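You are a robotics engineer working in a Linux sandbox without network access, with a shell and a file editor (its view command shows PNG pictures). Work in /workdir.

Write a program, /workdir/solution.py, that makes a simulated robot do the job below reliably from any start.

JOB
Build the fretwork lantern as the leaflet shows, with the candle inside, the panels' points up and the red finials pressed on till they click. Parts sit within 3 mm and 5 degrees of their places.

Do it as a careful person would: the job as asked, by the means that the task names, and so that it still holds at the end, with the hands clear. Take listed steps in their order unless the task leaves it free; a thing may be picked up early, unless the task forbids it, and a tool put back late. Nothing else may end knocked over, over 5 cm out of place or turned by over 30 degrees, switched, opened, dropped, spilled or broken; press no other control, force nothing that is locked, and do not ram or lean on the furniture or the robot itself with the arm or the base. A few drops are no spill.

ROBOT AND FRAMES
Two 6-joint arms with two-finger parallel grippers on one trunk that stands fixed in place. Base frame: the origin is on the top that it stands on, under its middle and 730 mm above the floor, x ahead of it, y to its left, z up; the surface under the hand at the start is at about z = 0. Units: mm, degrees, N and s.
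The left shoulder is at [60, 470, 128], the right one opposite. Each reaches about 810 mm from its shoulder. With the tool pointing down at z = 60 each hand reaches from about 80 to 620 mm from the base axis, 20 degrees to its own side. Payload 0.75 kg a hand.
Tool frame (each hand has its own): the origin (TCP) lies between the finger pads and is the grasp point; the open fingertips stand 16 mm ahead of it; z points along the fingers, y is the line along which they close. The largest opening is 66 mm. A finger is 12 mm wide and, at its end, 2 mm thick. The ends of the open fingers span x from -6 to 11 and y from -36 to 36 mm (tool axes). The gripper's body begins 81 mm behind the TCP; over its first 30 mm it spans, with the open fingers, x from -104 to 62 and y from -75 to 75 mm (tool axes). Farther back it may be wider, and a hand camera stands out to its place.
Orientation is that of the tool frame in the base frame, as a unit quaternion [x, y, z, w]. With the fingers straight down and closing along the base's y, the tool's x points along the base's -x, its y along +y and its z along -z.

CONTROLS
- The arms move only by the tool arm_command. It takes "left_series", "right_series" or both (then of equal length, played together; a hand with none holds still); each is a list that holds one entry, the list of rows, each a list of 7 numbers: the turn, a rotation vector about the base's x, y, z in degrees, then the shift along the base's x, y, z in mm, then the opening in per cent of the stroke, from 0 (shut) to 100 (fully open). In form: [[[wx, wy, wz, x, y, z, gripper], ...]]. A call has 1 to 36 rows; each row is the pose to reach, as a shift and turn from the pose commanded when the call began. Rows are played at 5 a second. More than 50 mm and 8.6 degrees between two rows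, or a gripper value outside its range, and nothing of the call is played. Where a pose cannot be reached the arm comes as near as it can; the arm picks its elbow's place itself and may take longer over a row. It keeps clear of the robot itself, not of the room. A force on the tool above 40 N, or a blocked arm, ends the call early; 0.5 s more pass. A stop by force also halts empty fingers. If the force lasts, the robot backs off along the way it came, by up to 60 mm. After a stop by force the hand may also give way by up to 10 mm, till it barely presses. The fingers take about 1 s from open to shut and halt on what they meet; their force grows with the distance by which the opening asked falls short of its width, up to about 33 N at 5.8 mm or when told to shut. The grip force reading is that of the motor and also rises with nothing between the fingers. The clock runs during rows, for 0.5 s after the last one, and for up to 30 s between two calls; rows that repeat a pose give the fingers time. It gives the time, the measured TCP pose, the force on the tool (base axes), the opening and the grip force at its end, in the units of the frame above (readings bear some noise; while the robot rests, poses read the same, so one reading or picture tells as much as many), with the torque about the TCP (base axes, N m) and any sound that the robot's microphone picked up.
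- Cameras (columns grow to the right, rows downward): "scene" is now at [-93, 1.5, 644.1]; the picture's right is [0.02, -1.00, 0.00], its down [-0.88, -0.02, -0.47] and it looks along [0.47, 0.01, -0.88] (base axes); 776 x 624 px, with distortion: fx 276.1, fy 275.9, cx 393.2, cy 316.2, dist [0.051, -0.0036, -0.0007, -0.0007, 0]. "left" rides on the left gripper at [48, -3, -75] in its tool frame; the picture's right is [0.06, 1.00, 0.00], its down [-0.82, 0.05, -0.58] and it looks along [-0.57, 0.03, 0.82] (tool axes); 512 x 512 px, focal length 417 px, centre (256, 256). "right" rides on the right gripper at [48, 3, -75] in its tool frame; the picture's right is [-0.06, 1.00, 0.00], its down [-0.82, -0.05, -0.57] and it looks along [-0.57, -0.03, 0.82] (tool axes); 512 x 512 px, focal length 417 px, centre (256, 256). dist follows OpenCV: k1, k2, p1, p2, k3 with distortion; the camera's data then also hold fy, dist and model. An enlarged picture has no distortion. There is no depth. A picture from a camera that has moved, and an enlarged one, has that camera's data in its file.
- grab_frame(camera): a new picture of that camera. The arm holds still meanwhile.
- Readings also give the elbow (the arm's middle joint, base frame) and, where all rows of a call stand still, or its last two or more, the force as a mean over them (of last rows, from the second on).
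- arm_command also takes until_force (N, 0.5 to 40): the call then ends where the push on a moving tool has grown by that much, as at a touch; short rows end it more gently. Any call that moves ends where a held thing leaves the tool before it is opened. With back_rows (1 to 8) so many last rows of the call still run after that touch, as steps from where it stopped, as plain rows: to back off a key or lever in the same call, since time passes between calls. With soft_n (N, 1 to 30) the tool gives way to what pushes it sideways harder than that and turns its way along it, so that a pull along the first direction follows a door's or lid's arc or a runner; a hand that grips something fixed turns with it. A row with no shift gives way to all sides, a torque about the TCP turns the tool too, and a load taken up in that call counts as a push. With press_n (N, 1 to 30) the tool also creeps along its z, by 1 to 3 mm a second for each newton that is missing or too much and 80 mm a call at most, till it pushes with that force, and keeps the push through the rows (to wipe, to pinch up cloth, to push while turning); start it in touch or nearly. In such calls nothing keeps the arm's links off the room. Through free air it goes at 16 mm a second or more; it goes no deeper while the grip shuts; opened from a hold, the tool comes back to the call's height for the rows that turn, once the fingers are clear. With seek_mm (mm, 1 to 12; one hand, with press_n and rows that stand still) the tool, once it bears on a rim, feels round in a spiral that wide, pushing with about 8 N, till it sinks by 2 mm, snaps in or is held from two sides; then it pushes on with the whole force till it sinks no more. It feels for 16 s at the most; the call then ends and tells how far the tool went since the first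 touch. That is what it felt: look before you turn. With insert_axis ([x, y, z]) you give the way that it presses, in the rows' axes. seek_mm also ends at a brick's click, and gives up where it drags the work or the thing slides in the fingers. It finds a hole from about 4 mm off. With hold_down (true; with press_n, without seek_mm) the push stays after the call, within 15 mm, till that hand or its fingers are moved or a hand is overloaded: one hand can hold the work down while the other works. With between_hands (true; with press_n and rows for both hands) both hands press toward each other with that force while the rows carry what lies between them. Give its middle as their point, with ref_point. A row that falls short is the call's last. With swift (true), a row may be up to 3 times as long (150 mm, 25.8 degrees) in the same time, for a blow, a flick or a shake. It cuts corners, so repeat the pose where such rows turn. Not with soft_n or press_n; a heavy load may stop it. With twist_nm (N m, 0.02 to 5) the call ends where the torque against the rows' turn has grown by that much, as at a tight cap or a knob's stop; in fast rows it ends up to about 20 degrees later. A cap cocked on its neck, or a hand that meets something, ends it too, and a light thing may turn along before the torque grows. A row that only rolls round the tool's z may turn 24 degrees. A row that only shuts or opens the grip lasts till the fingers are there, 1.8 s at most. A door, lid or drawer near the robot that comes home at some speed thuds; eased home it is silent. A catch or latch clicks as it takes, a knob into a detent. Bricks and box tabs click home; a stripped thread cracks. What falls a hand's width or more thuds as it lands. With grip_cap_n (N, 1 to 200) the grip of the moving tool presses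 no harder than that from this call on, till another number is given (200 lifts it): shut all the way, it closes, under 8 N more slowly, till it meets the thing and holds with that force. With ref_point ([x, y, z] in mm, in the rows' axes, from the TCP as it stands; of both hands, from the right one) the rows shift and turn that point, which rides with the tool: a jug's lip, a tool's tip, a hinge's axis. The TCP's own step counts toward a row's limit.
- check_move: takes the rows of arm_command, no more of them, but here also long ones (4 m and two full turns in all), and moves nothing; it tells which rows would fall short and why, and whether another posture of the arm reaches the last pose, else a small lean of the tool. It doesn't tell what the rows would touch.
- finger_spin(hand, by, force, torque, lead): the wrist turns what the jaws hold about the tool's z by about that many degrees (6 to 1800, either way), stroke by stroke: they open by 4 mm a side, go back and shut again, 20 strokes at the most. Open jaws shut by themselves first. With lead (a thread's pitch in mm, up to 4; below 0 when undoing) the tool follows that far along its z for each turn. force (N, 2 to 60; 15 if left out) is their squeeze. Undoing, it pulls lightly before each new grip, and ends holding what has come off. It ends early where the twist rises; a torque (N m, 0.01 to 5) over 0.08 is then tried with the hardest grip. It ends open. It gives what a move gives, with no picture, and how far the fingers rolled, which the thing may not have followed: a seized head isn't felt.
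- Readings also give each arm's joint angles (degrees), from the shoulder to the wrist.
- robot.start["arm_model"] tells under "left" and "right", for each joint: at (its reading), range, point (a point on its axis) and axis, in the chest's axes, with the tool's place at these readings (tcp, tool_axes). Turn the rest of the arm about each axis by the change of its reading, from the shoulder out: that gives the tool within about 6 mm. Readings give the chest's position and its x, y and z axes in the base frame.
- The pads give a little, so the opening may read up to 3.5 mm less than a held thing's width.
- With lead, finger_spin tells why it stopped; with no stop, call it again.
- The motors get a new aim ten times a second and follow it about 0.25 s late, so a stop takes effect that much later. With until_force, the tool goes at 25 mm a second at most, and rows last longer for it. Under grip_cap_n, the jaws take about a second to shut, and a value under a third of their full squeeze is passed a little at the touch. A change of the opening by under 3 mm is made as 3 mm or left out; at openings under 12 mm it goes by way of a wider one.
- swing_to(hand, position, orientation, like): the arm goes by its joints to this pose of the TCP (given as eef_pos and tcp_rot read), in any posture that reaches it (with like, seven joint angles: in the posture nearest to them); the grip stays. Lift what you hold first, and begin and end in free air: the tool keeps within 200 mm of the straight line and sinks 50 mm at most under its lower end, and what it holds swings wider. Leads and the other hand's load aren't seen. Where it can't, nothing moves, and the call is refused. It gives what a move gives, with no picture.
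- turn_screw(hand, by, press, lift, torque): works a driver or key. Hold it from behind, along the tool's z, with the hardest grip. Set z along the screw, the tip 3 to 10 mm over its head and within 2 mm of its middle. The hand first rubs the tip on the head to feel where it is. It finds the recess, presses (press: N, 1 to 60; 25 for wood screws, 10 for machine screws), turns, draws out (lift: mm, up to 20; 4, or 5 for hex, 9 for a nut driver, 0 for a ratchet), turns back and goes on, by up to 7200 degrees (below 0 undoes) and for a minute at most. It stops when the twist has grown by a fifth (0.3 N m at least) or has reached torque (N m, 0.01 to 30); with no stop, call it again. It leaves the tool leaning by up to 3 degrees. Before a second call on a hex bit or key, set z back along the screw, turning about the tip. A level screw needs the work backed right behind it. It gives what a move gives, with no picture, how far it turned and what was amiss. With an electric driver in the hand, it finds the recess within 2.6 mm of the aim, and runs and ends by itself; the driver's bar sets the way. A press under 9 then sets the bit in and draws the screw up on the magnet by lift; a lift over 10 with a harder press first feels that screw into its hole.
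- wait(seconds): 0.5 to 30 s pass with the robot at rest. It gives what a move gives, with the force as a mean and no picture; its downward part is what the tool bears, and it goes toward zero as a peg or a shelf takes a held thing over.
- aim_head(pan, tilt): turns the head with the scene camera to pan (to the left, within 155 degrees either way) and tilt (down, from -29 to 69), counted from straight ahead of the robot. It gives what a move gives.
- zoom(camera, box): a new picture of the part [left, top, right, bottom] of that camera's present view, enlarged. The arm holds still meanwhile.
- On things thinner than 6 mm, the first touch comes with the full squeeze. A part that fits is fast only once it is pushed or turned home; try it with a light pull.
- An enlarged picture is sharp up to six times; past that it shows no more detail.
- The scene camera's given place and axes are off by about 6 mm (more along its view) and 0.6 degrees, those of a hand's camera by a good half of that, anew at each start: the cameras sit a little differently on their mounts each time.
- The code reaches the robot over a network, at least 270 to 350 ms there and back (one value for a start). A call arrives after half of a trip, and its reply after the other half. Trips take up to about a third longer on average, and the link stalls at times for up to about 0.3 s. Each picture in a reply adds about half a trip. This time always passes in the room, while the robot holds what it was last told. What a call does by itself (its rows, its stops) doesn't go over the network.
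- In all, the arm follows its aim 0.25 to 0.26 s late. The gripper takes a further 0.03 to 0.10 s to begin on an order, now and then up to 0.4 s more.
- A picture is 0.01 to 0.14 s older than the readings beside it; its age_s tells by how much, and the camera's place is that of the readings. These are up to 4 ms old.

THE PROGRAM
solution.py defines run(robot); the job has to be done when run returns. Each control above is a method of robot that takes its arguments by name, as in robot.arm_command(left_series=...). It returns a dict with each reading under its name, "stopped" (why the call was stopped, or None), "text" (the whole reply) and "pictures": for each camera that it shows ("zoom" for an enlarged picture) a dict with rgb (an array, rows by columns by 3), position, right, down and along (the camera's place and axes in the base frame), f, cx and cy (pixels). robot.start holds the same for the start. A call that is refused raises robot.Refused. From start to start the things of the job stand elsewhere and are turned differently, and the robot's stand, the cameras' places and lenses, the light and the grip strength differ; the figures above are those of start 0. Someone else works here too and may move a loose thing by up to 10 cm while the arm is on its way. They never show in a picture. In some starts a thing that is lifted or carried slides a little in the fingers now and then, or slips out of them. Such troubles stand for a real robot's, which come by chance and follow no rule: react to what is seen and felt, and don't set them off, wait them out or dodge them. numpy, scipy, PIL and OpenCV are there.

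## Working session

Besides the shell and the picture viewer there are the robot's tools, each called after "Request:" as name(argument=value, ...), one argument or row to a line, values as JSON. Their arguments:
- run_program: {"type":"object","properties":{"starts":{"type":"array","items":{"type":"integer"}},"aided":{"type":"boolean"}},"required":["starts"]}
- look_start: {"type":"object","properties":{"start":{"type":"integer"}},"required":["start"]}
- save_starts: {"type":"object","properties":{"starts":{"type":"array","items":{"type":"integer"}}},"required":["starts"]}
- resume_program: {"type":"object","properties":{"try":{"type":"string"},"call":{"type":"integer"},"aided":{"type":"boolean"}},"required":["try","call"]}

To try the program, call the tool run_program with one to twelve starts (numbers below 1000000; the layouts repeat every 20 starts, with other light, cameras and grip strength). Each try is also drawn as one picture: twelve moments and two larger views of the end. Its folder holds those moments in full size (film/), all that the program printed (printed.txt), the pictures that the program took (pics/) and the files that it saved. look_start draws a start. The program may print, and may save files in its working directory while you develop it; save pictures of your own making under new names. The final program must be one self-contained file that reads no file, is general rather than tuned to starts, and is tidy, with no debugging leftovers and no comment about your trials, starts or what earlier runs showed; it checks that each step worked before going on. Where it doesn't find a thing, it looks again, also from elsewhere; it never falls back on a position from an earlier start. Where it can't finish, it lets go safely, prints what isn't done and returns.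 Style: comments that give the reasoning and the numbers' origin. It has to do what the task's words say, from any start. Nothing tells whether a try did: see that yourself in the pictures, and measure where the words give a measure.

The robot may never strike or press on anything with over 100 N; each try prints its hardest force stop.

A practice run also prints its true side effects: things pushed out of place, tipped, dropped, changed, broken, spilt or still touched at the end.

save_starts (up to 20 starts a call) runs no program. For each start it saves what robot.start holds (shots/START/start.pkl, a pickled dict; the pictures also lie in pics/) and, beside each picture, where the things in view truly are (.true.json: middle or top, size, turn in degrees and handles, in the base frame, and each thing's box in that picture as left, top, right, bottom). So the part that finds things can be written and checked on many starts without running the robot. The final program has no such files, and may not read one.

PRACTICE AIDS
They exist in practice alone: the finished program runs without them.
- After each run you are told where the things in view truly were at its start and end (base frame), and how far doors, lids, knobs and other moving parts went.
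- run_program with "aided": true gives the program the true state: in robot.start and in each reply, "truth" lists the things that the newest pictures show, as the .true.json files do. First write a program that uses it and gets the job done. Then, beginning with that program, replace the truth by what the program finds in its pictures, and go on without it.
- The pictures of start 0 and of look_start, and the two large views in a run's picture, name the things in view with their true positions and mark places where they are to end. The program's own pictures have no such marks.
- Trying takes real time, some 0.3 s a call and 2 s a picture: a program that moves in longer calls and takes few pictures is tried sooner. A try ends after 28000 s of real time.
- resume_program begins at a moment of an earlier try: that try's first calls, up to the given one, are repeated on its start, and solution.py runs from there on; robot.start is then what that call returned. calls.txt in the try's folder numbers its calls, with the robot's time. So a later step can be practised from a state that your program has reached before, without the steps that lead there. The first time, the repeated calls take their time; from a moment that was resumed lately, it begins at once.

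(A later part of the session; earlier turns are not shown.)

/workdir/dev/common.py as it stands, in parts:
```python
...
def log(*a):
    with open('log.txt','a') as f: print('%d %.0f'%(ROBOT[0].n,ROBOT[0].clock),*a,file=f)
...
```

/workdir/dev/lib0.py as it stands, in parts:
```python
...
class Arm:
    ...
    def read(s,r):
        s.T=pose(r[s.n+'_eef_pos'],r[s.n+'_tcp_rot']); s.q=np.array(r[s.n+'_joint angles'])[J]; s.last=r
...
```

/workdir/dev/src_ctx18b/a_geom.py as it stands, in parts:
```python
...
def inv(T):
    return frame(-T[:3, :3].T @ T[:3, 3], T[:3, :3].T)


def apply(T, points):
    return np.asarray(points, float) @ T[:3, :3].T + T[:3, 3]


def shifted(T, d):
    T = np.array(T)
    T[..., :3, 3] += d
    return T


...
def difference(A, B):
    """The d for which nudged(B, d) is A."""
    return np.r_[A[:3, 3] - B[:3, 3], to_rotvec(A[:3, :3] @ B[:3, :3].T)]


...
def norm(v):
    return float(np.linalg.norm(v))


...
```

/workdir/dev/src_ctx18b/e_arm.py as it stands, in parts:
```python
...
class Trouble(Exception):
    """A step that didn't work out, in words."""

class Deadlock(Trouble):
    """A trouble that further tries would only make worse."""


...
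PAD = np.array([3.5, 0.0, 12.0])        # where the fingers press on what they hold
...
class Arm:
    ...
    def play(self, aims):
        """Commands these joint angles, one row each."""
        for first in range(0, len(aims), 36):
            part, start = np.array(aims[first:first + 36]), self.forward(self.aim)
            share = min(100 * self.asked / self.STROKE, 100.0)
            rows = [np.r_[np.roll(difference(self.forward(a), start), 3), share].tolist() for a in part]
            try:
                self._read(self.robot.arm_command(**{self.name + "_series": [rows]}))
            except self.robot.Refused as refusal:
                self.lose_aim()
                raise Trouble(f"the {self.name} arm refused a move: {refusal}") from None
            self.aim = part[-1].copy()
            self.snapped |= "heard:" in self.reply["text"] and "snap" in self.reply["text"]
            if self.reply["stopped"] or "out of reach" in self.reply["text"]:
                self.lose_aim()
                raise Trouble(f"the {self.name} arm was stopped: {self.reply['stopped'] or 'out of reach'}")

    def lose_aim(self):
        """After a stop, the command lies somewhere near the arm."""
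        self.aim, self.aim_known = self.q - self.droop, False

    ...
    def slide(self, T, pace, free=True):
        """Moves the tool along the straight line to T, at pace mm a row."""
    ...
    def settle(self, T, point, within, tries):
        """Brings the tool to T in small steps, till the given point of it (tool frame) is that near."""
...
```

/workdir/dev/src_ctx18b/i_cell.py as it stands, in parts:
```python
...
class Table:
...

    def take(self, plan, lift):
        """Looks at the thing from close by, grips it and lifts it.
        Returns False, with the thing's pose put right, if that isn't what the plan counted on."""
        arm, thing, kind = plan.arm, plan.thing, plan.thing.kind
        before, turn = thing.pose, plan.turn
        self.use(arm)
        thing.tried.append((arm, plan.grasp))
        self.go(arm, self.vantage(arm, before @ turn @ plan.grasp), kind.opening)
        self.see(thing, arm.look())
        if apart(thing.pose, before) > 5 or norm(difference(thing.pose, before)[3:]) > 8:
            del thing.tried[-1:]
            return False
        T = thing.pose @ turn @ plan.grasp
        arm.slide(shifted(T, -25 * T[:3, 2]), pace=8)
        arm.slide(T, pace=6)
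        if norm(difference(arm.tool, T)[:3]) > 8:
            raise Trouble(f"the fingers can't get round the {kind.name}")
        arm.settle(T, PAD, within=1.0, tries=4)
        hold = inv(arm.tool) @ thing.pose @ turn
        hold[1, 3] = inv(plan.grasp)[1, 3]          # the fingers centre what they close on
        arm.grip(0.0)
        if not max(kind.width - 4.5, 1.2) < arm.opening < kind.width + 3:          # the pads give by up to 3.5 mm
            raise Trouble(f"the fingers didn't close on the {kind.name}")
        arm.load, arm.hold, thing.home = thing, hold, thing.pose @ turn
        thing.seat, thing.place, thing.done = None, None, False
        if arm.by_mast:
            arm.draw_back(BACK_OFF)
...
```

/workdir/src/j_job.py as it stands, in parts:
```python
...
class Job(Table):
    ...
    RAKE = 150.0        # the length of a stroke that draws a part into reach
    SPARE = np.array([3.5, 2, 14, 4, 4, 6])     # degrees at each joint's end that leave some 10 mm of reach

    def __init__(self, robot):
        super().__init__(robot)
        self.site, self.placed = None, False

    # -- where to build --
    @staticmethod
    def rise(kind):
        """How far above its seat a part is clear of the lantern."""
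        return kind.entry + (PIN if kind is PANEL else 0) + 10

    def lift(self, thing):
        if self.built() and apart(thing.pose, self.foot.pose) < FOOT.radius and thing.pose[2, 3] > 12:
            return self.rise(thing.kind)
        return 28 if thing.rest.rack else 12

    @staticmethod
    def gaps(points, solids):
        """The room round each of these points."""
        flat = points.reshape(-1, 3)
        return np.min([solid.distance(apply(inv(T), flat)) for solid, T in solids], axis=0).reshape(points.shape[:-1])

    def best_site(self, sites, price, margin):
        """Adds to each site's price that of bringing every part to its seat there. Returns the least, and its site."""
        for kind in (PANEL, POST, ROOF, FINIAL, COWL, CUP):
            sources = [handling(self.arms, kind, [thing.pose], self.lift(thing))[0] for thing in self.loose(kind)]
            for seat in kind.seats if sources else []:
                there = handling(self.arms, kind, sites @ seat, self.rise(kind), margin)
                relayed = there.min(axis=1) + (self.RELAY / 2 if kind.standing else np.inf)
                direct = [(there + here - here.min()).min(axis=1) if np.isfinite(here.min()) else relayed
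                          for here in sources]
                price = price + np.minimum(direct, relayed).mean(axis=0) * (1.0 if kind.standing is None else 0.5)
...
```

```bash
cd /workdir && sed -n 330,760p src/j_job.py
```

```text
        def price(q):
            eye = other.camera_at(q)[:3, 3]
            return (strain(other, other.tool_at(q), 0) / 4 - 2 * abs(unit(mouth[:3, 3] - eye) @ across)
                    + weights @ hidden(eye, marks, screens, 0.0))

        choice = other.viewpoints([mouth[:3, 3] - 0.5 * kind.entry * UP], 280, 440)[:200]
        choice = [q for q in sorted(choice, key=price)[:40] if np.isfinite(price(q)) and room.at(q, 50.0) >= 50.0]
        if choice:
            q = min(choice, key=lambda q: price(q) + weights @ hidden(self.head.eye, marks, other.solids(q), 5.0) / 2)
            log('   lookout', round(price(q), 2), (other.camera_at(q) - mouth)[:3, 3], len(choice))  # dev
            self.go(other, q)
            self.lookout = other

    def watch(self, arm, kind, place):
        """Pictures from the hand, the lookout and the head, which tell how the lantern stands.
        What is left of each camera's error is taken out by fitting the lantern in its picture."""
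        parts = [part for part in self.built() if KIT.index(part.kind) < KIT.index(kind) and not part.kind.round]
        lantern, others = self.lantern(parts), self.solids(but=[self.foot] + parts)
        point = apply(self.foot.pose @ place, 0.5 * kind.entry * UP)
        views = [arm.look(), self.head_shot(point)]
        if self.lookout:
            views.insert(1, self.lookout.look(point))
            views[1].screens += arm.solids()
        if arm.load:
            arm.load.pose = arm.carried
            others += arm.load.solids()
        fit = fit_pose(views[-1:], lantern, self.foot.pose, [1.5, 1.5, 0.03, 0.02, 0.02, 1.0], others, tries=500)
        if fit.support > 0.6 and fit.count > 40:
            self.put(self.foot, upright(shifted(fit.pose, -fit.pose[2, 3] * UP)))
        sigma = [0.7, 0.7, 0.5, 0.1, 0.1, 0.15]
        fits = [fit_pose([view], lantern, self.foot.pose, sigma, others, tries=400) for view in views]
        found = [(view, fit) for view, fit in zip(views, fits) if fit.support > 0.55 and fit.count > 20]
        if not found:
            raise Trouble("the lantern isn't where it was")
        if self.lookout: log('      reg', *['%.2f/%d %s' % (f.support, f.count, difference(f.pose, self.foot.pose)[:3]) for f in fits])  # dev
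        for view, fit in found:
            view.correct(self.foot.pose @ inv(fit.pose))
        views[0].slack = 16 * fits[0].covariance[:3, :3]        # a fit to a few edges is four times worse than it says
        return views

    def mouth(self, views, kind, place):
        """A part's pose as it first touches its place, allowing for how the parts that guide it stand just now;
        and how far these have been pushed apart, each from their middle."""
        T, guides, splay = shifted(place, kind.entry * UP), self.guides(kind, place), 0.0
        if guides:
            points = np.array([[*(g.place if g.kind is POST else T)[:2, 3], T[2, 3]] for g in guides])
            moved = []
            for guide, point in zip(guides, points):
                fit = self.fit(views, guide, [guide.pose], [0.4, 0.4, 0.1, 0.4, 0.4, 0.1 if guide.kind.round else 0.8])
                seat = inv(self.foot.pose) @ fit.pose if fit.support > 0.7 else guide.seat
                moved.append(apply(seat @ inv(guide.place), point) - point)
            levers = points - T[:3, 3]
            turn = np.cross(levers, moved)[:, 2].sum() / ((levers ** 2).sum() + 1.0)
            T = nudged(T, np.r_[np.mean(moved, axis=0)[:2], 0, 0, 0, np.degrees(turn)])
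            splay = lengths((moved - np.mean(moved, axis=0))[:, :2]).max()
            log('      guides', np.array(moved)[:, :2].ravel())  # dev
        return self.foot.pose @ T, splay

    def take_aim(self, arm, place, turn):
        """Looks at the held part and at its place. Returns its pose as it first touches that, the guides' splay,
        how far each of its tips is from there, and where the arm's readings put it, less where it is seen."""
        thing, kind = arm.load, arm.load.kind
        views = self.watch(arm, kind, place)
        self.see_load(arm, views, 0.5)
        mouth, splay = self.mouth(views, kind, place)
        tips = apply(thing.pose, kind.tips)
        offset = (apply(arm.carried, kind.tips) - tips).mean(axis=0)
        return mouth @ turn, splay, tips - apply(mouth @ turn, kind.tips), offset

    def enter(self, arm, place, turn):
        """Gets the held part's tips into their holes. The arm lands within about half a millimetre of its aim, which
        is all the play there is, so it touches down lightly, looks, and tries again with the miss taken out.
        Returns where the arm's readings put the part, less where it is seen."""
        kind = arm.load.kind
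        thing = arm.load  # dev
        middle, bias, planned = kind.tips.mean(axis=0), np.zeros(3), arm.hold
        for attempt in range(10):
            if attempt == (0 if kind is PANEL else 3):
                self.post_lookout(arm, kind, place)
            mouth, _, miss, offset = self.take_aim(arm, place, turn)
            log('   aim', attempt, 'miss', miss.mean(axis=0), 'turn', difference(thing.pose, mouth)[3:], 'reg', offset)  # dev
            if norm(difference(arm.hold, planned)[3:]) > 8:
                raise Trouble(f"the {kind.name} has swung round in the fingers")
            T = shifted(mouth, offset + bias) @ inv(arm.hold)
            if attempt == 0 and kind is PANEL:          # there are only 2 mm between its ends and the pins
                arm.settle(shifted(T, (PIN + 6) * UP), apply(arm.hold, middle), within=1.0, tries=2)
            arm.slide(shifted(T, 5 * UP), pace=4)
            arm.settle(shifted(T, 5 * UP), apply(arm.hold, middle), within=0.7, tries=2)
            for push in (4.5, 7.5, 10.5):       # the joints may also stick short of their aim, with nothing touched
                arm.slide(shifted(T, -push * UP), pace=1.5, free=False)
                if arm.tool[2, 3] - T[2, 3] < -2.8 or arm.pressure > 1.5:
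                    break
            _, splay, miss, offset = self.take_aim(arm, place, turn)
            mouth = _  # dev
            log('   try', attempt + 1, 'miss', miss.mean(axis=0), round(miss[:, 2].max(), 1), 'turn', difference(thing.pose, mouth)[3:], 'F', arm.reply[arm.name + '_wrist_force'], 'reg', offset)  # dev
            # A panel reaches only 4.4 mm into each groove: where one end pushes its post over, the other slips out.
            if miss[:, 2].max() < -2.0 and norm(miss.mean(axis=0)[:2]) + (splay if kind is PANEL else 0) < 2.7:
                return offset
            bias -= 0.4 * np.clip(miss.mean(axis=0), -1.5, 1.5) * (1, 1, 0)
            arm.slide(shifted(arm.tool, (5 - min(miss[:, 2].min(), 0)) * UP), pace=3, free=False)
        raise Trouble(f"the {kind.name} won't go into its place")

    def check_grooves(self, arm, place):
        """Looks, half way down, whether both of a panel's ends run in their grooves. One that runs beside its groove
        prises the posts apart, with no force to be felt till it wedges near the foot: by 3.9 mm where it is, which
        is over 6 mm at their tops. A hand that is merely off its line makes half of that."""
        views, tops = self.watch(arm, PANEL, place), []
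        for post in self.guides(PANEL, place):
            pivot = post.pose @ frame(-TENON / 2 * UP)
            fit = self.fit(views, post, [post.pose], spread_about(pivot, post.pose, [0.3, 0.3, 0.7, 2, 2, 1]), 3000)
            log('      post', round(fit.support, 2), fit.count, apply(fit.pose, POST_BODY * UP) - apply(post.pose, POST_BODY * UP))  # dev
            tops.append(apply(fit.pose if fit.support > 0.6 else post.pose, POST_BODY * UP))
        log('   SPLAY', round(norm(tops[0] - tops[1]) - 2 * PITCH, 1))  # dev
        if norm(tops[0] - tops[1]) > 2 * PITCH + 4.0:
            raise Trouble("an end of the panel has missed its groove")

    def lower(self, arm, place, goal):
        """Lowers the part to the goal in stages, each checked, and leans on it with 5 to 10 N if it sticks.
        The soft arm presses with about 0.7 N for each millimetre by which its aim lies beyond."""
        thing, kind = arm.load, arm.load.kind
        for stage in np.r_[np.arange(arm.carried[2, 3] - goal[2, 3] - 14, 10, -28), 0]:
            near = stage + (4.0 if stage else 2.0 + kind.proud)
            for push in (0.0 if stage else 3.0, 8.0, 14.0):
                arm.slide(shifted(goal, (stage - push) * UP) @ inv(arm.hold), pace=3, free=False)
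                log('   lower', round(stage), push, difference(arm.carried, goal), arm.reply[arm.name + '_wrist_force'])  # dev
                if arm.carried[2, 3] - goal[2, 3] < near:
                    break
                self.see_load(arm, self.watch(arm, kind, place), 0.5)       # it may only have slid in the fingers
                log('   looked', difference(thing.pose, self.foot.pose @ place)[:3], round(tilt_of(thing.pose), 1))  # dev
                if apart(thing.pose, self.foot.pose @ place) > 4 or tilt_of(thing.pose) > 5:
                    raise Trouble(f"the {kind.name} has caught on something")
                if thing.pose[2, 3] - place[2, 3] < near:
                    break
            else:
                if stage or thing.pose[2, 3] - place[2, 3] > 0.3 * kind.entry:      # else it will drop home by itself
                    raise Trouble(f"the {kind.name} sticks on its way in")
            if kind is PANEL and 40 < stage <= 68:
                self.check_grooves(arm, place)

    def bring(self, kind, place):
        """Fetches a part, lowers it into its place and lets go of it."""
        goals, rise = [shifted(self.foot.pose @ place, kind.proud * UP)], self.rise(kind) - kind.proud
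        misfits = [thing for thing in self.loose(kind) if apart(thing.pose, goals[0]) < 15]
        arm = self.busy or self.fetch(misfits or self.needed(kind), goals, rise)
        thing, goal = arm.load, self.station(arm, goals, rise)
        turn = inv(goals[0]) @ goal
        self.go(arm, arm.joints_for(shifted(goal, rise * UP) @ inv(arm.hold)))
        arm.snapped = False
        offset = self.enter(arm, place, turn)
        self.lower(arm, place, shifted(self.foot.pose @ place @ turn, offset))
        thing.place = thing.seat = place
        thing.done = kind is FINIAL and arm.snapped
        self.leave(arm)
        return thing

    def sits(self, thing):
        """Looks whether a part sits in its place: in the hand's and the head's picture together,
        or else in either alone, since the two may disagree by a millimetre."""
        kind, place = thing.kind, thing.place
        views = self.watch(min(self.arms, key=lambda arm: apart(arm.tool, self.foot.pose)), kind, place)
        middle, sigma = kind.core.mean(axis=0), [1.0, 1.0, 1.0, 0.7, 0.7, 0.1 if kind.round else 1.0]
        for some, enough in ((views, 0.8), (views[1:], 0.7), (views[:1], 0.7)):
            fit = self.fit(some, thing, [shifted(self.foot.pose @ place, kind.proud * UP)], sigma)
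            seat = inv(self.foot.pose) @ fit.pose
            log('   left at', round(fit.support, 2), fit.count, difference(seat, place), len(some))  # dev
            if (fit.support > enough and fit.count > 25 and tilt_of(seat) < 4
                    and norm(apply(seat, middle) - apply(place, middle)) < 3.0 + kind.proud):
                thing.pose, thing.seat = fit.pose, seat
                return not (kind is POST and self.face(thing, views))
        return False

    def press_on(self, finial):
        """Presses a finial on with the end of the shut fingers, since it would slide in their grip.
        It clicks at 10 to 20 N."""
        ways = []
        for arm, lean in itertools.product(self.ready, (0, 10, -10, 20, -20, 30, -30)):
            touch, point = fingertip(lean)
            touch = shifted(touch, FINIAL_HEIGHT * UP)
            room = Room(arm, self.solids(but=[finial]), 0.0)
            price, pose = best_station(room, FINIAL, [upright(finial.pose)], touch, 15)
            if pose is not None:
                ways.append((price + (lean / 10) ** 2 + apart(arm.tool, pose) / 200, arm, point, pose @ touch))
        if not ways:
            raise Trouble("neither arm can press on the finial")
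        _, arm, point, T = min(ways, key=lambda way: way[0])
        self.use(arm)
        self.go(arm, arm.joints_for(shifted(T, 15 * UP)), opening=0.0)
        arm.snapped = False
        arm.slide(shifted(T, 5 * UP), pace=4)
        arm.settle(shifted(T, 5 * UP), point, within=1.0, tries=3)
        arm.slide(T, pace=2, free=False)
        for force in range(9, 37, 3):
            arm.bear(arm.readings(T), point, force)
            log('   press', arm.name, force, apply(arm.tool, point) - apply(T, point), difference(arm.tool, T)[3:], arm.reply[arm.name + '_wrist_force'])  # dev
            if arm.snapped or arm.pressure > 27:      # the robot stops at 40 N
                break
        finial.done = arm.snapped
        arm.bear(arm.readings(T), point, 0)
        arm.draw_back(20)
        if not finial.done:
            raise Trouble("the finial didn't click")

    def install(self, kind, place):
        """Fills a place; tried again, it goes on from where it got to."""
        self.place_foot()
        thing = next((part for part in self.built(kind) if np.allclose(part.place, place)), None)
        thing = thing or self.bring(kind, place)
        if not thing.done and not self.sits(thing):
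            self.use(None)          # the hand may have been in the head's way
            if not self.sits(thing):
                view = self.head_shot(thing.pose[:3, 3])
                thing.pose = self.fit([view], thing, [thing.pose], [2, 2, 5, 3, 3, 2], 2500).pose
                thing.seat = thing.place = None
                raise Trouble(f"the {kind.name} doesn't sit in its place")
        if kind is FINIAL and not thing.done:
            self.press_on(thing)
        thing.done = True

    # -- parts out of reach --
    def strays(self):
        """The small parts that neither hand could take, even with nothing else on the table."""
        stood = {thing: Thing(thing.kind, frame([*thing.pose[:2, 3], 0]), thing.kind.standing)
                 for thing in self.loose() if thing.kind.round}
        return [thing for thing, same in stood.items() if not make_plan(self.arms, STAND, same, 12, [same.pose], 12)]

    def rakes(self, thing):
        """Poses of a post behind a thing, from which a stroke draws it into reach along a free way.
        The post leans over the thing, which keeps that from tipping."""
        kind = thing.kind
        starts = np.array([frame([*thing.pose[:2, 3], 0], rot_z(a)) for a in ALL_ROUND])
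        ways = starts[:, None] @ np.array([frame([x, 0, 0]) for x in np.linspace(-50, self.RAKE - 10, 12)])
        free = self.gaps(ways[..., :3, 3] + 10 * UP, self.solids(but=[thing])).min(axis=1) > kind.radius + 10
        price = np.where(free, handling(self.ready, kind, ways[:, -1], 12).min(axis=1), np.inf)
        return [start @ frame([-kind.radius - 20, 0, 4]) @ POST.tipped(tilt) @ frame(R=rot_z(roll))
                for start in starts[price < price.min() + 1.5] for tilt in (35, 45) for roll in QUARTERS]

    def rake(self, thing):
        """Draws a thing nearer with a post, which is held high up to reach the farther."""
        goals = self.rakes(thing)
        if not goals:
            raise Deadlock(f"the {thing.kind.name} can't be drawn into reach")
        arm = self.busy or self.fetch(self.loose(POST) or self.built(POST), goals, 30, reaching((0, 0, 88.0), QUARTERS))
        goal = self.station(arm, goals, 30)
        way = unit(goal[:3, 2] * (1, 1, 0))
        self.go(arm, arm.joints_for(shifted(goal, 30 * UP) @ inv(arm.hold)))
        self.see_load(arm, [arm.look()], 0.5)
        if self.room(arm).along(shifted(goal, 30 * UP) @ inv(arm.hold), self.RAKE * way, 0.0) < 0:
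            raise Trouble(f"there is no room to draw the {thing.kind.name} nearer")
        for move in (0 * way, self.RAKE * way, (self.RAKE - 10) * way + 30 * UP):
            arm.slide(shifted(goal, move) @ inv(arm.hold), pace=4, free=False)
            v = self.head_shot(apply(arm.carried, (0, 0, 0))); f = self.fit([v], arm.load, [arm.carried], [4, 4, 2, 1, 1, 1]); log('   raking', brief(arm.carried), round(tilt_of(arm.carried), 1), round(f.support, 2), difference(f.pose, arm.carried), arm.q)  # dev

    def rake_in(self):
        """Borrows a post from the lantern, draws a part that is out of reach nearer with it, and puts it back."""
        for thing in self.strays()[:1]:
            self.rake(thing)
        for place in self.unfilled(POST):
            self.install(POST, place)
        self.locate()
        for thing in self.strays():
            raise Trouble(f"the {thing.kind.name} is still out of reach")

    # -- when things go wrong --
    def put_back(self, arm):
        """Stands the held thing on a free spot, or puts it back as and where it was taken from, and lets go."""
        thing, kind = arm.load, arm.load.kind
        if not thing.rest.rack:
            spots, price = self.free_spots(thing)
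            room = Room(arm, self.solids(), kind.opening)
            for goals in (spots[np.argsort(price)[:40]] @ kind.tipped(0), [thing.home]):
                goal = best_station(room, kind, goals, inv(arm.hold), 12, tight=True)[1]
                if goal is not None:
                    return self.set_down(arm, goal)
            return self.lay_down(arm)
        home = self.station(arm, [thing.home], 28)
        self.go(arm, arm.joints_for(shifted(home, 30 * UP) @ inv(arm.hold)))
        for aside in ((0, 0), (0, 0), (1.5, 0), (-1.5, 0), (0, 1), (0, -1), (3, 0), (-3, 0)):
            self.see_load(arm, [arm.look()], 0.5)
            above = shifted(home @ frame([*aside, 0]), 24 * UP) @ inv(arm.hold)
            arm.settle(above, apply(arm.hold, kind.tips.mean(axis=0)), within=0.7, tries=3)
            arm.slide(shifted(above, -27 * UP), pace=3, free=False)
            if arm.carried[2, 3] - home[2, 3] < 6:
                return self.leave(arm)
            arm.slide(above, pace=4, free=False)
        raise Trouble(f"the {kind.name} won't go back into its rack")

    def draw_out(self, arm):
        """Lifts the held part clear of the lantern, which it may be pushing aside or tipping.
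        If the lantern comes up with it, the part is lowered again and left where it is."""
        kind, start = arm.load.kind, arm.tool
        height = max(kind.seats[0][2, 3] + self.rise(kind) - arm.carried[2, 3], 0)
        if arm.joints_for(shifted(start, height * UP), margin=-1.0) is None:
            return
        if height > self.rise(kind) - kind.entry + 15:
            arm.slide(shifted(start, 15 * UP), pace=2, free=False)
            fit = fit_pose([self.head_shot(self.foot.pose[:3, 3] + EAVES / 2 * UP)], self.lantern(self.built()),
                           self.foot.pose, [6, 6, 4, 3, 3, 3], arm.load_solids(), 6000)
            log('   drawn out', round(fit.support, 2), difference(fit.pose, self.foot.pose))  # dev
            if fit.support > 0.65 and (tilt_of(fit.pose) > 3 or fit.pose[2, 3] > 7):
                arm.slide(start, pace=2, free=False)
                self.leave(arm)
                raise Deadlock(f"the {kind.name} is jammed in the lantern")
        arm.slide(shifted(start, height * UP), pace=3, free=False)

    def recover(self):
        """Takes stock: what the fingers still hold, and where everything else is."""
        for arm in self.arms:
            arm.relax()
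            if arm.load and arm.opening < min(0.4 * arm.load.kind.width, 3.0):
                self.forget(arm.load)
                arm.load = arm.hold = None
            if not arm.load and arm.asked == 0:
                arm.grip(min(arm.opening + 14, Arm.STROKE))
                arm.draw_back(BACK_OFF)
            if arm.by_mast:
                arm.draw_back(BACK_OFF)
            if arm.load and self.built() and apart(arm.carried, self.foot.pose) < FOOT.radius:
                self.draw_out(arm)
        self.locate()

    def insist(self, step, *arguments):
        """Tries a step till it works, twelve times at the most. Returns whether it did.
        A part that has failed twice in one grasp is put back, to be taken anew."""
        for attempt in range(12):
            try:
                if attempt:
                    self.recover()
                if self.busy and attempt % 2 == 0:
                    self.put_back(self.busy)
                step(*arguments)
                checkpoint(self, step.__name__ + str(len(self.built())))  # dev
                return True
            except (Trouble, self.robot.Refused, ValueError) as trouble:    # the last from a fit with nothing to go on
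                print(f"Trouble: {trouble}.")
                log('TROUBLE', trouble if isinstance(trouble, Trouble) else __import__('traceback').format_exc())  # dev
                if isinstance(trouble, Deadlock):
                    break
        return False

    # -- the whole of it --
    def find_foot(self):
        self.survey()
        self.needed(FOOT)
        self.calibrate_all()

    def find_kit(self):
        self.survey()
        self.hunt_all()
        self.choose_site()

    def unfilled(self, kind):
        filled = [part.place for part in self.built(kind) if part.done]
        return [place for place in kind.seats if not any(np.allclose(place, other) for other in filled)]

    def fill(self, *kinds):
        return all(self.insist(self.install, kind, place) for kind in kinds for place in self.unfilled(kind))

    def build(self):
        for step in (self.find_foot, self.find_kit, self.place_foot):
            if step.__name__ in self.__dict__.setdefault('steps', []): continue  # dev
            self.steps.append(step.__name__)  # dev
            if not self.insist(step):
                return
        if self.fill(CUP, CANDLE, POST):
            if self.strays():       # once the panels are in, no post can be borrowed
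                self.insist(self.rake_in)
            self.fill(POST, PANEL, ROOF, FINIAL, COWL)

    def lay_down(self, arm):
        """Lowers the held thing as it hangs, at a free spot if there is a way to one, and lets go once it bears."""
        spots, price = self.free_spots(arm.load)
        hanging = frame(R=arm.carried[:3, :3])
        hanging[2, 3] = -apply(hanging, arm.load.kind.cloud)[:, 2].min()
        with contextlib.suppress(Trouble):
            goal = self.station(arm, spots[np.argsort(price)[:60]] @ hanging, 12)
            self.go(arm, arm.joints_for(shifted(goal, 12 * UP) @ inv(arm.hold)))
        start = arm.tool
        for down in np.arange(arm.carried[2, 3] - hanging[2, 3] + 2, 0, -8)[::-1]:
            arm.slide(shifted(start, -down * UP), pace=3, free=False)
            if start[2, 3] - arm.tool[2, 3] < down - 6:
                break
        self.leave(arm)

    def finish(self):
        """Empties the hands, in the gentlest way that works, and takes them clear."""
        left = [f"{kind.name} ({len(self.unfilled(kind))})" for kind in KIT[1:] if self.unfilled(kind)]
        for step in (lambda: left and self.recover(), lambda: self.busy and self.put_back(self.busy),
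                     lambda: self.busy and self.lay_down(self.busy), lambda: self.use(self.busy)):
            try:
                step()
            except Trouble as trouble:
                print(f"Trouble: {trouble}.")
        print("Not yet built in: " + ", ".join(left) if left else "The lantern is built.")


def run(robot):
    job = Job(robot)
    try:
        job.build()
    finally:
        job.finish()
```

```bash
cd /workdir && cat > solution.py <<'E'
def run(robot):
    print(robot.start["text"])
E

```

```text
(no output)
```

Request:
resume_program(
  try="075_start5003",
  call=555,
)

```text
start 5003: the program ran to its end; ended at 1192 s after 0 calls; force stops 0; side effects: none; picture: runs/076_start5003/film.png
truly, at the start (base frame, mm): lantern foot middle [228.0, 40.0, 11.0], turned -85.0 degrees; grooved post middle [173.0, 336.0, 75.0], turned 0.0 degrees; fretwork panel middle [303.0, 322.0, 56.0], turned 0.0 degrees; grooved post middle [173.0, 282.0, 75.0], turned 90.0 degrees; fretwork panel middle [303.0, 268.0, 56.0], turned 0.0 degrees; grooved post middle [173.0, 228.0, 75.0], turned -90.0 degrees; fretwork panel middle [303.0, 218.0, 56.0], turned 0.0 degrees; grooved post middle [173.0, 174.0, 75.0], turned 0.0 degrees; fretwork panel middle [303.0, 168.0, 56.0], turned 0.0 degrees; brass candle cup middle [177.0, -354.0, 7.0], turned -34.0 degrees; votive candle middle [339.0, -47.0, 20.0], turned 141.0 degrees; lantern roof middle [348.0, -155.0, 17.0], turned -90.0 degrees; brass cowl middle [20.0, -289.0, 20.0], turned 144.0 degrees; wooden finial middle [98.0, -332.0, 12.0], turned -17.0 degrees; wooden finial middle [27.0, -76.0, 12.0], turned -121.0 degrees; wooden finial middle [82.0, -84.0, 12.0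], turned 78.0 degrees
truly, at the end (base frame, mm): lantern foot middle [248.0, 41.0, 11.0], turned -109.0 degrees; grooved post middle [189.0, 13.0, 77.0], turned 161.0 degrees; fretwork panel middle [291.0, 26.0, 74.0], turned 71.0 degrees; grooved post middle [219.0, 100.0, 77.0], turned 70.0 degrees; fretwork panel middle [262.0, 84.0, 74.0], turned -19.0 degrees; grooved post middle [276.0, -18.0, 77.0], turned -110.0 degrees; fretwork panel middle [204.0, 56.0, 74.0], turned -109.0 degrees; grooved post middle [306.0, 69.0, 77.0], turned -19.0 degrees; fretwork panel middle [232.0, -2.0, 74.0], turned 161.0 degrees; lantern roof middle [248.0, 42.0, 132.0], turned 161.0 degrees; brass cowl middle [20.0, -289.0, 20.0], turned 144.0 degrees; wooden finial middle [306.0, 69.0, 149.0], turned -143.0 degrees; wooden finial middle [27.0, -76.0, 12.0], turned -121.0 degrees; wooden finial middle [219.0, 100.0, 149.0], turned 44.0 degrees; wooden finial middle [276.0, -18.0, 149.0], turned -40.0 degrees
clock: 1192.1
left_eef_pos: [246.4, 424.4, 260.6]
left_tcp_rot: [-0.034, 0.999, -0.028, -0.008]
left_wrist_force: [-0.4, -0.8, 0.1]
left_torque: [0.02, -0.01, 0.02]
left_opening: 14.1
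left_grasp_force: 0.2
left_joint angles: [10.3, -31.2, 0.0, 112.7, 3.4, 98.7, 14.6]
left_elbow: [-42.9, 489.1, 414.8]
right_eef_pos: [31.8, -70.9, 16.1]
right_tcp_rot: [0.875, -0.155, -0.455, -0.064]
right_wrist_force: [-0.2, -0.9, 1.6]
right_torque: [0.04, -0.02, -0.02]
right_opening: 35.7
right_grasp_force: 0.0
right_joint angles: [70.0, 26.6, 0.0, 115.8, 65.4, 63.7, -135.3]
right_elbow: [123.8, -294.2, 370.0]
right joints allow a turn about the tool's z of: [90.0, 0.0]
chest position: [-0.2, 0.0, 128.1]
chest axes: [[1.0, 0.0, 0.0], [0.0, 1.0, 0.0], [0.0, 0.0, 1.0]]
head pan, tilt: [0.0, 62.0]
```

Request:
resume_program(
  try="075_start5003",
  call=556,
)

```text
start 5003: the program ran to its end; ended at 1193 s after 0 calls; force stops 0; side effects: none; picture: runs/077_start5003/film.png
truly, at the start (base frame, mm): lantern foot middle [228.0, 40.0, 11.0], turned -85.0 degrees; grooved post middle [173.0, 336.0, 75.0], turned 0.0 degrees; fretwork panel middle [303.0, 322.0, 56.0], turned 0.0 degrees; grooved post middle [173.0, 282.0, 75.0], turned 90.0 degrees; fretwork panel middle [303.0, 268.0, 56.0], turned 0.0 degrees; grooved post middle [173.0, 228.0, 75.0], turned -90.0 degrees; fretwork panel middle [303.0, 218.0, 56.0], turned 0.0 degrees; grooved post middle [173.0, 174.0, 75.0], turned 0.0 degrees; fretwork panel middle [303.0, 168.0, 56.0], turned 0.0 degrees; brass candle cup middle [177.0, -354.0, 7.0], turned -34.0 degrees; votive candle middle [339.0, -47.0, 20.0], turned 141.0 degrees; lantern roof middle [348.0, -155.0, 17.0], turned -90.0 degrees; brass cowl middle [20.0, -289.0, 20.0], turned 144.0 degrees; wooden finial middle [98.0, -332.0, 12.0], turned -17.0 degrees; wooden finial middle [27.0, -76.0, 12.0], turned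 -121.0 degrees; wooden finial middle [82.0, -84.0, 12.0], turned 78.0 degrees
truly, at the end (base frame, mm): lantern foot middle [248.0, 41.0, 11.0], turned -109.0 degrees; grooved post middle [189.0, 13.0, 77.0], turned 161.0 degrees; fretwork panel middle [291.0, 26.0, 74.0], turned 71.0 degrees; grooved post middle [219.0, 100.0, 77.0], turned 70.0 degrees; fretwork panel middle [262.0, 84.0, 74.0], turned -19.0 degrees; grooved post middle [276.0, -18.0, 77.0], turned -110.0 degrees; fretwork panel middle [204.0, 56.0, 74.0], turned -109.0 degrees; grooved post middle [306.0, 69.0, 77.0], turned -19.0 degrees; fretwork panel middle [232.0, -2.0, 74.0], turned 161.0 degrees; lantern roof middle [248.0, 42.0, 132.0], turned 161.0 degrees; brass cowl middle [20.0, -289.0, 20.0], turned 144.0 degrees; wooden finial middle [306.0, 69.0, 149.0], turned -143.0 degrees; wooden finial middle [27.0, -76.0, 12.0], turned -121.0 degrees; wooden finial middle [219.0, 100.0, 149.0], turned 44.0 degrees; wooden finial middle [276.0, -18.0, 149.0], turned -40.0 degrees
clock: 1193.1
left_eef_pos: [246.4, 424.4, 260.6]
left_tcp_rot: [-0.034, 0.999, -0.028, -0.008]
left_wrist_force: [-0.3, -0.8, 0.1]
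left_torque: [0.02, -0.01, 0.02]
left_opening: 14.1
left_grasp_force: 0.2
left_joint angles: [10.2, -31.2, 0.0, 112.7, 3.4, 98.7, 14.6]
left_elbow: [-42.9, 489.1, 414.8]
right_eef_pos: [31.7, -70.1, 17.1]
right_tcp_rot: [0.874, -0.156, -0.456, -0.065]
right_wrist_force: [0.5, 1.0, 1.2]
right_torque: [-0.03, 0.02, 0.04]
right_opening: 35.7
right_grasp_force: 0.0
right_joint angles: [70.0, 26.6, 0.0, 115.6, 65.4, 63.9, -135.0]
right_elbow: [123.8, -294.2, 370.0]
right hand out of reach, approached as far as the arm can: row 1 (row 1: the arm would meet the robot's body; short by 4.0 mm and 0.0 degrees)
right joints allow a turn about the tool's z of: [90.0, 0.0]
chest position: [-0.2, 0.0, 128.1]
chest axes: [[1.0, 0.0, 0.0], [0.0, 1.0, 0.0], [0.0, 0.0, 1.0]]
head pan, tilt: [0.0, 62.0]
```

```bash
cd /workdir && cp dev/final_ctx18b.py solution.py; for d in runs/0[4-7]*_start*; do s=${d##*start}; if [ $((s%20)) -eq 3 ] && [ -f $d/log.txt ]; then echo "$d $(grep -c TROUBLE $d/log.txt) $(tail -1 $d/printed.txt)"; grep -E "finial (direct|RELAY|ASIDE)|TROUBLE|out of reach" $d/log.txt | grep -E "\[[0-9]{1,2}\.[0-9], -[6-9][0-9]\.|TROUBLE|reach" | cut -c1-210; fi; done 2>/dev/null | tail -70; grep -n "FINIAL = " -A12 src/c_parts.py; grep -n "def reaching" -A12 src/c_parts.py
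```

```text
runs/042_start63 8 Not yet built in: finial (1), cowl (1)
470 1083 finial direct right 2.8 lean 30 [78.9, -83.6, -0.2, 0.1, -0.1, -15.0] [219.5, 99.0, 138.8, 0.0, 0.0, -60.6]
510 1180 finial direct right 6.7 lean 51 [24.5, -75.6, -0.3, -0.3, -0.1, 165.0] [195.8, 10.0, 138.8, 0.0, 0.0, 105.6]
518 1202    ! arm_command None ["right hand out of reach, approached as far as the arm can: row 3 (row 3: the arm would meet the robot's body; short by 6.0 mm and 0.0 degrees)"]
518 1202 TROUBLE the right arm was stopped: out of reach
532 1219    ! arm_command None ["right hand out of reach, approached as far as the arm can: row 1 (row 1: the arm would meet the robot's body; short by 11.0 mm and 1.0 degrees)"]
532 1219 TROUBLE the right arm was stopped: out of reach
543 1229    ! arm_command None ["right hand out of reach, approached as far as the arm can: row 1 (row 1: the arm would meet the robot's body; short by 12.0 mm and 1.0 degrees)"]
543 1229 TROUBLE the right arm was stopped: out of reach
554 1239    ! arm_command None ["right hand out of reach, approached as far as the arm can: row 1 (row 1: the arm would meet the robot's body; short by 14.0 mm and 1.0 degrees)"]
554 1239 TROUBLE the right arm was stopped: out of reach
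565 1250    ! arm_command None ["right hand out of reach, approached as far as the arm can: row 1 (row 1: the arm would meet the robot's body; short by 14.0 mm and 1.0 degrees)"]
565 1250 TROUBLE the right arm was stopped: out of reach
576 1259    ! arm_command None ["right hand out of reach, approached as far as the arm can: row 1 (row 1: the arm would meet the robot's body; short by 15.0 mm and 1.0 degrees)"]
576 1259 TROUBLE the right arm was stopped: out of reach
587 1269    ! arm_command None ["right hand out of reach, approached as far as the arm can: row 1 (row 1: the arm would meet the robot's body; short by 14.0 mm and 1.0 degrees)"]
587 1269 TROUBLE the right arm was stopped: out of reach
598 1278    ! arm_command None ["right hand out of reach, approached as far as the arm can: row 1 (row 1: the arm would meet the robot's body; short by 15.0 mm and 1.0 degrees)"]
598 1278 TROUBLE the right arm was stopped: out of reach
600 1280    ! arm_command None ["right hand out of reach, approached as far as the arm can: row 1 (row 1: the arm would meet the robot's body; short by 15.0 mm and 1.0 degrees)"]
602 1283    ! arm_command None ["right hand out of reach, approached as far as the arm can: row 1 (row 1: the arm would meet the robot's body; short by 15.0 mm and 1.0 degrees)"]
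runs/045_start83 0 The lantern is built.
470 1087 finial direct right 2.8 lean 30 [81.1, -83.2, -0.2, -0.0, -0.1, -15.0] [225.1, 100.0, 138.8, 0.0, 0.0, -65.2]
504 1169 finial direct right 6.7 lean 51 [26.7, -75.0, -0.3, -0.3, 0.0, 165.0] [193.6, 14.3, 138.8, 0.0, 0.0, 99.4]
runs/051_start103 0 The lantern is built.
488 1093 finial direct right 2.8 lean 30 [80.9, -83.6, -0.2, 0.0, -0.0, -15.0] [223.5, 95.7, 138.8, 0.0, 0.0, -50.7]
530 1186 finial direct right 6.7 lean 51 [26.5, -75.5, -0.3, -0.2, 0.0, 165.0] [190.9, 9.6, 138.8, 0.0, 0.0, 99.9]
runs/055_start123 1 The lantern is built.
449 1040 finial direct right 2.8 lean 30 [78.8, -82.6, -0.2, -0.1, -0.1, -15.0] [213.3, 98.5, 138.8, 0.0, 0.0, -50.0]
479 1114 finial direct right 6.7 lean 51 [24.4, -74.3, -0.3, -0.2, 0.1, 165.0] [181.7, 12.0, 138.8, 0.0, 0.0, 100.0]
483 1129 TROUBLE the finial isn't where it was
runs/056_start143 1 The lantern is built.
486 1087 finial direct right 2.8 lean 30 [79.9, -81.5, -0.3, 0.0, -0.1, -15.0] [215.9, 96.8, 138.8, 0.0, 0.0, -51.1]
527 1179 finial direct right 6.7 lean 51 [25.4, -73.5, -0.3, -0.3, 0.0, 165.0] [182.9, 11.2, 138.8, 0.0, 0.0, 99.0]
535 1202    ! arm_command None ["right hand out of reach, approached as far as the arm can: row 2 (row 2: the arm would meet the robot's body; short by 3.0 mm and 0.0 degrees)"]
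535 1202 TROUBLE the right arm was stopped: out of reach
551 1224 finial direct right 7.7 lean 56 [23.0, -73.6, -1.0, -0.2, -0.0, 165.0] [182.9, 11.2, 138.8, 0.0, 0.0, 114.0]
runs/058_start1003 0 The lantern is built.
503 1121 finial direct right 2.8 lean 30 [80.5, -83.5, -0.3, -0.1, -0.1, -15.0] [214.0, 99.6, 138.8, 0.0, 0.0, -50.5]
534 1196 finial direct right 6.7 lean 51 [25.9, -75.3, -0.3, -0.3, -0.1, 165.0] [182.0, 13.2, 138.8, 0.0, 0.0, 99.6]
runs/059_start2003 1 The lantern is built.
56 150 TROUBLE the foot isn't where it was
502 1069 finial direct right 2.8 lean 30 [79.8, -83.3, -0.3, 0.0, -0.1, -15.0] [215.7, 102.7, 138.8, 0.0, 0.0, -50.4]
532 1139 finial direct right 6.6 lean 51 [25.3, -75.3, -0.3, -0.3, 0.1, 165.0] [183.6, 16.2, 138.8, 0.0, 0.0, 100.1]
runs/063_start2023 1 The lantern is built.
478 1078 finial direct right 2.8 lean 30 [79.2, -83.8, -0.2, -0.0, -0.0, -15.0] [215.0, 99.6, 138.8, 0.0, 0.0, -50.2]
528 1184 finial direct right 6.7 lean 51 [24.8, -75.7, -0.3, -0.2, 0.0, 165.0] [183.3, 13.6, 138.8, 0.0, 0.0, 99.9]
562 1264 TROUBLE the cowl isn't where it was
runs/068_start4003 13 Not yet built in: finial (1), cowl (1)
402 915 TROUBLE the right arm was stopped: stopped in row 13 (right hand): the held thing left the tool; the commanded pose is now the measured one
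485 1092 finial direct right 2.8 lean 30 [79.6, -82.1, -0.2, 0.1, -0.1, -15.0] [215.6, 102.7, 138.8, 0.0, 0.0, -52.0]
515 1164 finial direct right 6.7 lean 51 [25.2, -73.9, -0.3, -0.3, -0.1, 165.0] [180.4, 15.8, 138.8, 0.0, 0.0, 99.7]
519 1178 TROUBLE the finial isn't where it was
536 1220 TROUBLE neither arm can bring the finial to its place
546 1237 TROUBLE neither arm can bring the finial to its place
555 1246 TROUBLE neither arm can bring the finial to its place
564 1255 TROUBLE neither arm can bring the finial to its place
573 1264 TROUBLE neither arm can bring the finial to its place
582 1273 TROUBLE neither arm can bring the finial to its place
591 1282 TROUBLE neither arm can bring the finial to its place
600 1291 TROUBLE neither arm can bring the finial to its place
609 1300 TROUBLE neither arm can bring the finial to its place
618 1309 TROUBLE neither arm can bring the finial to its place
627 1318 TROUBLE neither arm can bring the finial to its place
runs/074_start4023 0 The lantern is built.
499 1134 finial direct right 2.8 lean 30 [79.9, -82.5, -0.3, -0.1, -0.1, -15.0] [221.6, 98.3, 138.8, 0.0, 0.0, -49.9]
530 1210 finial direct right 6.7 lean 51 [25.4, -74.4, -0.3, -0.3, 0.1, 165.0] [189.8, 13.6, 138.8, 0.0, 0.0, 99.2]
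202:FINIAL = Kind("finial", make_finial(), (1.2, 0.17, 0.35), np.vstack([ring(6, z, n=4) for z in (6, 17)]),
203-              rests=[Rest(FLAT, 0, [0]), Rest(ON_SIDE, 11, TWELFTHS), Rest(ON_HEAD, 24, [0])], turns=ALL_ROUND,
204-              holds=reaching((0, 0, 2.5)), width=22.0, waist=11.0,
205-              seats=four(PITCH, PITCH, EAVES + ROOF_THICK), entry=PIN - ROOF_THICK, proud=1.8)
206-COWL = Kind("cowl", make_cowl(), (0.35, -0.62, 0.1), np.vstack([ring(24, 10, n=8), ring(13, 17, n=4), [(0, 0, 30)]]),
207-            rests=[Rest(FLAT, 0, [0]), Rest(rot_y(131), 29.5, TWELFTHS, 1.5, 3.0)],      # upset, on knob and rim
208-            turns=ALL_ROUND, holds=reaching((0, 0, 22.0)), width=15.0, waist=32.0,
209-            seats=[frame([0, 0, EAVES + ROOF_THICK - 7])], entry=7.0)
210-KIT = (FOOT, CUP, CANDLE, POST, PANEL, ROOF, FINIAL, COWL)      # in the leaflet's order
162:def reaching(point, bearings=(0,), leans=LEANS, price=0.0):
163-    """Holds in which the fingertips reach to a point of the part, with the hand's camera at these bearings.
164-    They reach as far down as they can, since a part may slide in the fingers."""
165-    return [(point, bearing, lean, price + (lean / 22) ** 2) for lean in leans for bearing in bearings]
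166-
167-
168-# The foot and the roof are wider than the fingers open, so they are pinched between their edge and their hole.
169-FOOT = Kind("foot", make_foot(), (0.46, -0.28, 0.3), PLATE + 20 * UP,
170-            rests=[Rest(FLAT, 0, range(0, 90, 10), height=2.5)], turns=QUARTERS,
171-            holds=reaching((0, (64 + RECESS_RADIUS) / 2, FOOT_TOP - 4.0), (0, 180), LEANS[:9] + (15, -15, 25, -25)),
172-            width=64 - RECESS_RADIUS, seats=[frame()], entry=0.0)
173-CUP = Kind("cup", make_cup(), (0.42, -0.76, 0.1), np.vstack([ring(17, 7, n=8), ring(7, 4, n=4)]),
174-           rests=[Rest(FLAT, 0, [0]), Rest(ON_SIDE, 23, TWELFTHS), Rest(ON_HEAD, 14, [0])], turns=ALL_ROUND,
```

```bash
cd /workdir && grep -h "out of reach" runs/0[5-7]*/log.txt | cut -c1-260 | head -30; cat dev/t_body.py
```

```text
535 1202    ! arm_command None ["right hand out of reach, approached as far as the arm can: row 2 (row 2: the arm would meet the robot's body; short by 3.0 mm and 0.0 degrees)"]
535 1202 TROUBLE the right arm was stopped: out of reach
549 1236    ! arm_command None ["right hand out of reach, approached as far as the arm can: row 4 (row 4: the arm would meet the robot's body; short by 6.0 mm and 0.0 degrees)"]
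549 1236 TROUBLE the right arm was stopped: out of reach
568 1271    ! arm_command None ["right hand out of reach, approached as far as the arm can: row 4 (row 4: the arm would meet the robot's body; short by 4.0 mm and 0.0 degrees)"]
568 1271 TROUBLE the right arm was stopped: out of reach
586 1308    ! arm_command None ["right hand out of reach, approached as far as the arm can: row 3 (row 3: the arm would meet the robot's body; short by 3.0 mm and 0.0 degrees)"]
586 1308 TROUBLE the right arm was stopped: out of reach
290 767    ! arm_command None ["left hand out of reach, approached as far as the arm can: row 3 (row 3: the arm would meet the robot's body; short by 8.0 mm and 0.0 degrees)"]
290 767 INJECTION TROUBLE the left arm was stopped: out of reach
60 177    ! arm_command None ["left hand out of reach, approached as far as the arm can: row 1 (row 1: the arm would meet the robot's body; short by 6.0 mm and 0.0 degrees)"]
60 177 TROUBLE the left arm was stopped: out of reach
76 209    ! arm_command None ["left hand out of reach, approached as far as the arm can: row 1 (row 1: the arm would meet the robot's body; short by 6.0 mm and 0.0 degrees)"]
76 209 TROUBLE the left arm was stopped: out of reach
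92 242    ! arm_command None ["left hand out of reach, approached as far as the arm can: row 1 (row 1: the arm would meet the robot's body; short by 6.0 mm and 1.0 degrees)"]
92 242 TROUBLE the left arm was stopped: out of reach
108 274    ! arm_command None ["left hand out of reach, approached as far as the arm can: row 1 (row 1: the arm would meet the robot's body; short by 5.0 mm and 0.0 degrees)"]
108 274 TROUBLE the left arm was stopped: out of reach
124 307    ! arm_command None ["left hand out of reach, approached as far as the arm can: row 1 (row 1: the arm would meet the robot's body; short by 7.0 mm and 0.0 degrees)"]
124 307 TROUBLE the left arm was stopped: out of reach
140 339    ! arm_command None ["left hand out of reach, approached as far as the arm can: row 1 (row 1: the arm would meet the robot's body; short by 4.0 mm and 0.0 degrees)"]
140 339 TROUBLE the left arm was stopped: out of reach
156 370    ! arm_command None ["left hand out of reach, approached as far as the arm can: row 1 (row 1: the arm would meet the robot's body; short by 7.0 mm and 0.0 degrees)"]
156 370 TROUBLE the left arm was stopped: out of reach
172 403    ! arm_command None ["left hand out of reach, approached as far as the arm can: row 1 (row 1: the arm would meet the robot's body; short by 6.0 mm and 0.0 degrees)"]
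172 403 TROUBLE the left arm was stopped: out of reach
188 435    ! arm_command None ["left hand out of reach, approached as far as the arm can: row 1 (row 1: the arm would meet the robot's body; short by 5.0 mm and 0.0 degrees)"]
188 435 TROUBLE the left arm was stopped: out of reach
204 467    ! arm_command None ["left hand out of reach, approached as far as the arm can: row 1 (row 1: the arm would meet the robot's body; short by 7.0 mm and 0.0 degrees)"]
204 467 TROUBLE the left arm was stopped: out of reach
import pickle
def run(robot):
    arms={n:Arm(robot,n) for n in("left","right")}
    rng=np.random.default_rng(1); out=[]
    n="right"; a=arms[n]
    start=frame(robot.start[n+"_eef_pos"],Rotation.from_quat(robot.start[n+"_tcp_rot"]).as_matrix())
    while len(out)<900:
        T=frame([rng.uniform(-60,130),rng.uniform(-190,60),rng.uniform(15,130)],pointing(rng.uniform(-180,180),rng.uniform(-60,60)))
        q=a.backward(T)
        if not a.allows(q,0): continue
        row=np.r_[np.roll(difference(T,start),3),50].tolist()
        try: t=robot.check_move(**{n+"_series":[[row]]})["text"]
        except robot.Refused as e: t='REFUSED '+str(e)
        out.append((T,q,t))
    pickle.dump(out,open('body.pkl','wb'))
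    for T,q,t in out[:12]: print(T[:3,3].round(),q.round(),t[:300].replace('\n',' | '))
```

```bash
cd /workdir && grep -n "self.opening = \|opening" src/c_parts.py | head; python3 - <<'E'
import re
p='src/e_arm.py'; s=open(p).read()
s=s.replace('''class Deadlock(Trouble):
''','''class Shortfall(Trouble):
    """A move that the robot has cut short, to keep clear of its own body."""


class Deadlock(Trouble):
''')
old='''            if self.reply["stopped"] or "out of reach" in self.reply["text"]:
                self.lose_aim()
                raise Trouble(f"the {self.name} arm was stopped: {self.reply['stopped'] or 'out of reach'}")
'''
new='''            if self.reply["stopped"]:
                self.lose_aim()
                raise Trouble(f"the {self.name} arm was stopped: {self.reply['stopped']}")
            if "out of reach" in self.reply["text"]:
                self.lose_aim()
                raise Shortfall(f"the {self.name} arm was kept short of its aim")
'''
assert old in s; open(p,'w').write(s.replace(old,new))
p='src/i_cell.py'; s=open(p).read()
old='''        arm.slide(shifted(T, -25 * T[:3, 2]), pace=8)
        arm.slide(T, pace=6)
        if norm(difference(arm.tool, T)[:3]) > 8:
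            raise Trouble(f"the fingers can't get round the {kind.name}")
        arm.settle(T, PAD, within=1.0, tries=4)
        hold ='''
new='''        self.approach(arm, kind, T)
        hold ='''
assert old in s; s=s.replace(old,new)
old='''    def take(self, plan, lift):
'''
new='''    @staticmethod
    def approach(arm, kind, T):
        """Brings the open fingers round a part. Beside the mast the robot may stop them a little short, which does
        no harm while the part is between them and well within the pads' width of 11 mm."""
        arm.slide(shifted(T, -25 * T[:3, 2]), pace=8)
        try:
            arm.slide(T, pace=6)
            if norm(difference(arm.tool, T)[:3]) > 8:
                raise Trouble(f"the fingers can't get round the {kind.name}")
            arm.settle(T, PAD, within=1.0, tries=4)
        except Shortfall:
            miss = np.abs(apply(inv(T) @ arm.tool, PAD) - PAD)
            log('   SHORT', apply(inv(T) @ arm.tool, PAD) - PAD)  # dev
            if (miss > (2.5, (kind.opening - kind.width) / 2 - 1.5, 2.5)).any():
                raise

    def take(self, plan, lift):
'''
assert old in s; open(p,'w').write(s.replace(old,new))
E
python3 dev/build.py dev/common.py dev/t_run.py; python3 -c "
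import solution as S
for k in S.KIT: print(k.name,k.width,k.opening)"
```

```text
129:        self.opening = width + 14.0         # the fingers pass 7 mm from it on either side
2720 lines
foot 40.55 54.55
cup 46.0 60.0
candle 38.0 52.0
post 20.0 34.0
panel 4.0 18.0
roof 35.1 49.1
finial 22.0 36.0
cowl 15.0 29.0
```

```bash
cd /workdir && python3 - <<'E'
p='src/i_cell.py'; s=open(p).read()
s=s.replace('''        """Brings the open fingers round a part. Beside the mast the robot may stop them a little short, which does
        no harm while the part is between them and well within the pads' width of 11 mm."""''','''        """Brings the open fingers round a part. Beside the mast the robot may stop them a little short, which does
        no harm within limits: they have 7 mm to spare on either side, and their pads are 11 mm wide."""''')
s=s.replace('''            miss = np.abs(apply(inv(T) @ arm.tool, PAD) - PAD)
            log('   SHORT', apply(inv(T) @ arm.tool, PAD) - PAD)  # dev
            if (miss > (2.5, (kind.opening - kind.width) / 2 - 1.5, 2.5)).any():
''','''            log('   SHORT', apply(inv(T) @ arm.tool, PAD) - PAD)  # dev
            if (np.abs(apply(inv(T) @ arm.tool, PAD) - PAD) > (2.5, 5.0, 2.5)).any():
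''')
open(p,'w').write(s)
E
python3 dev/build.py dev/common.py dev/t_run.py
```

```text
2719 lines
```

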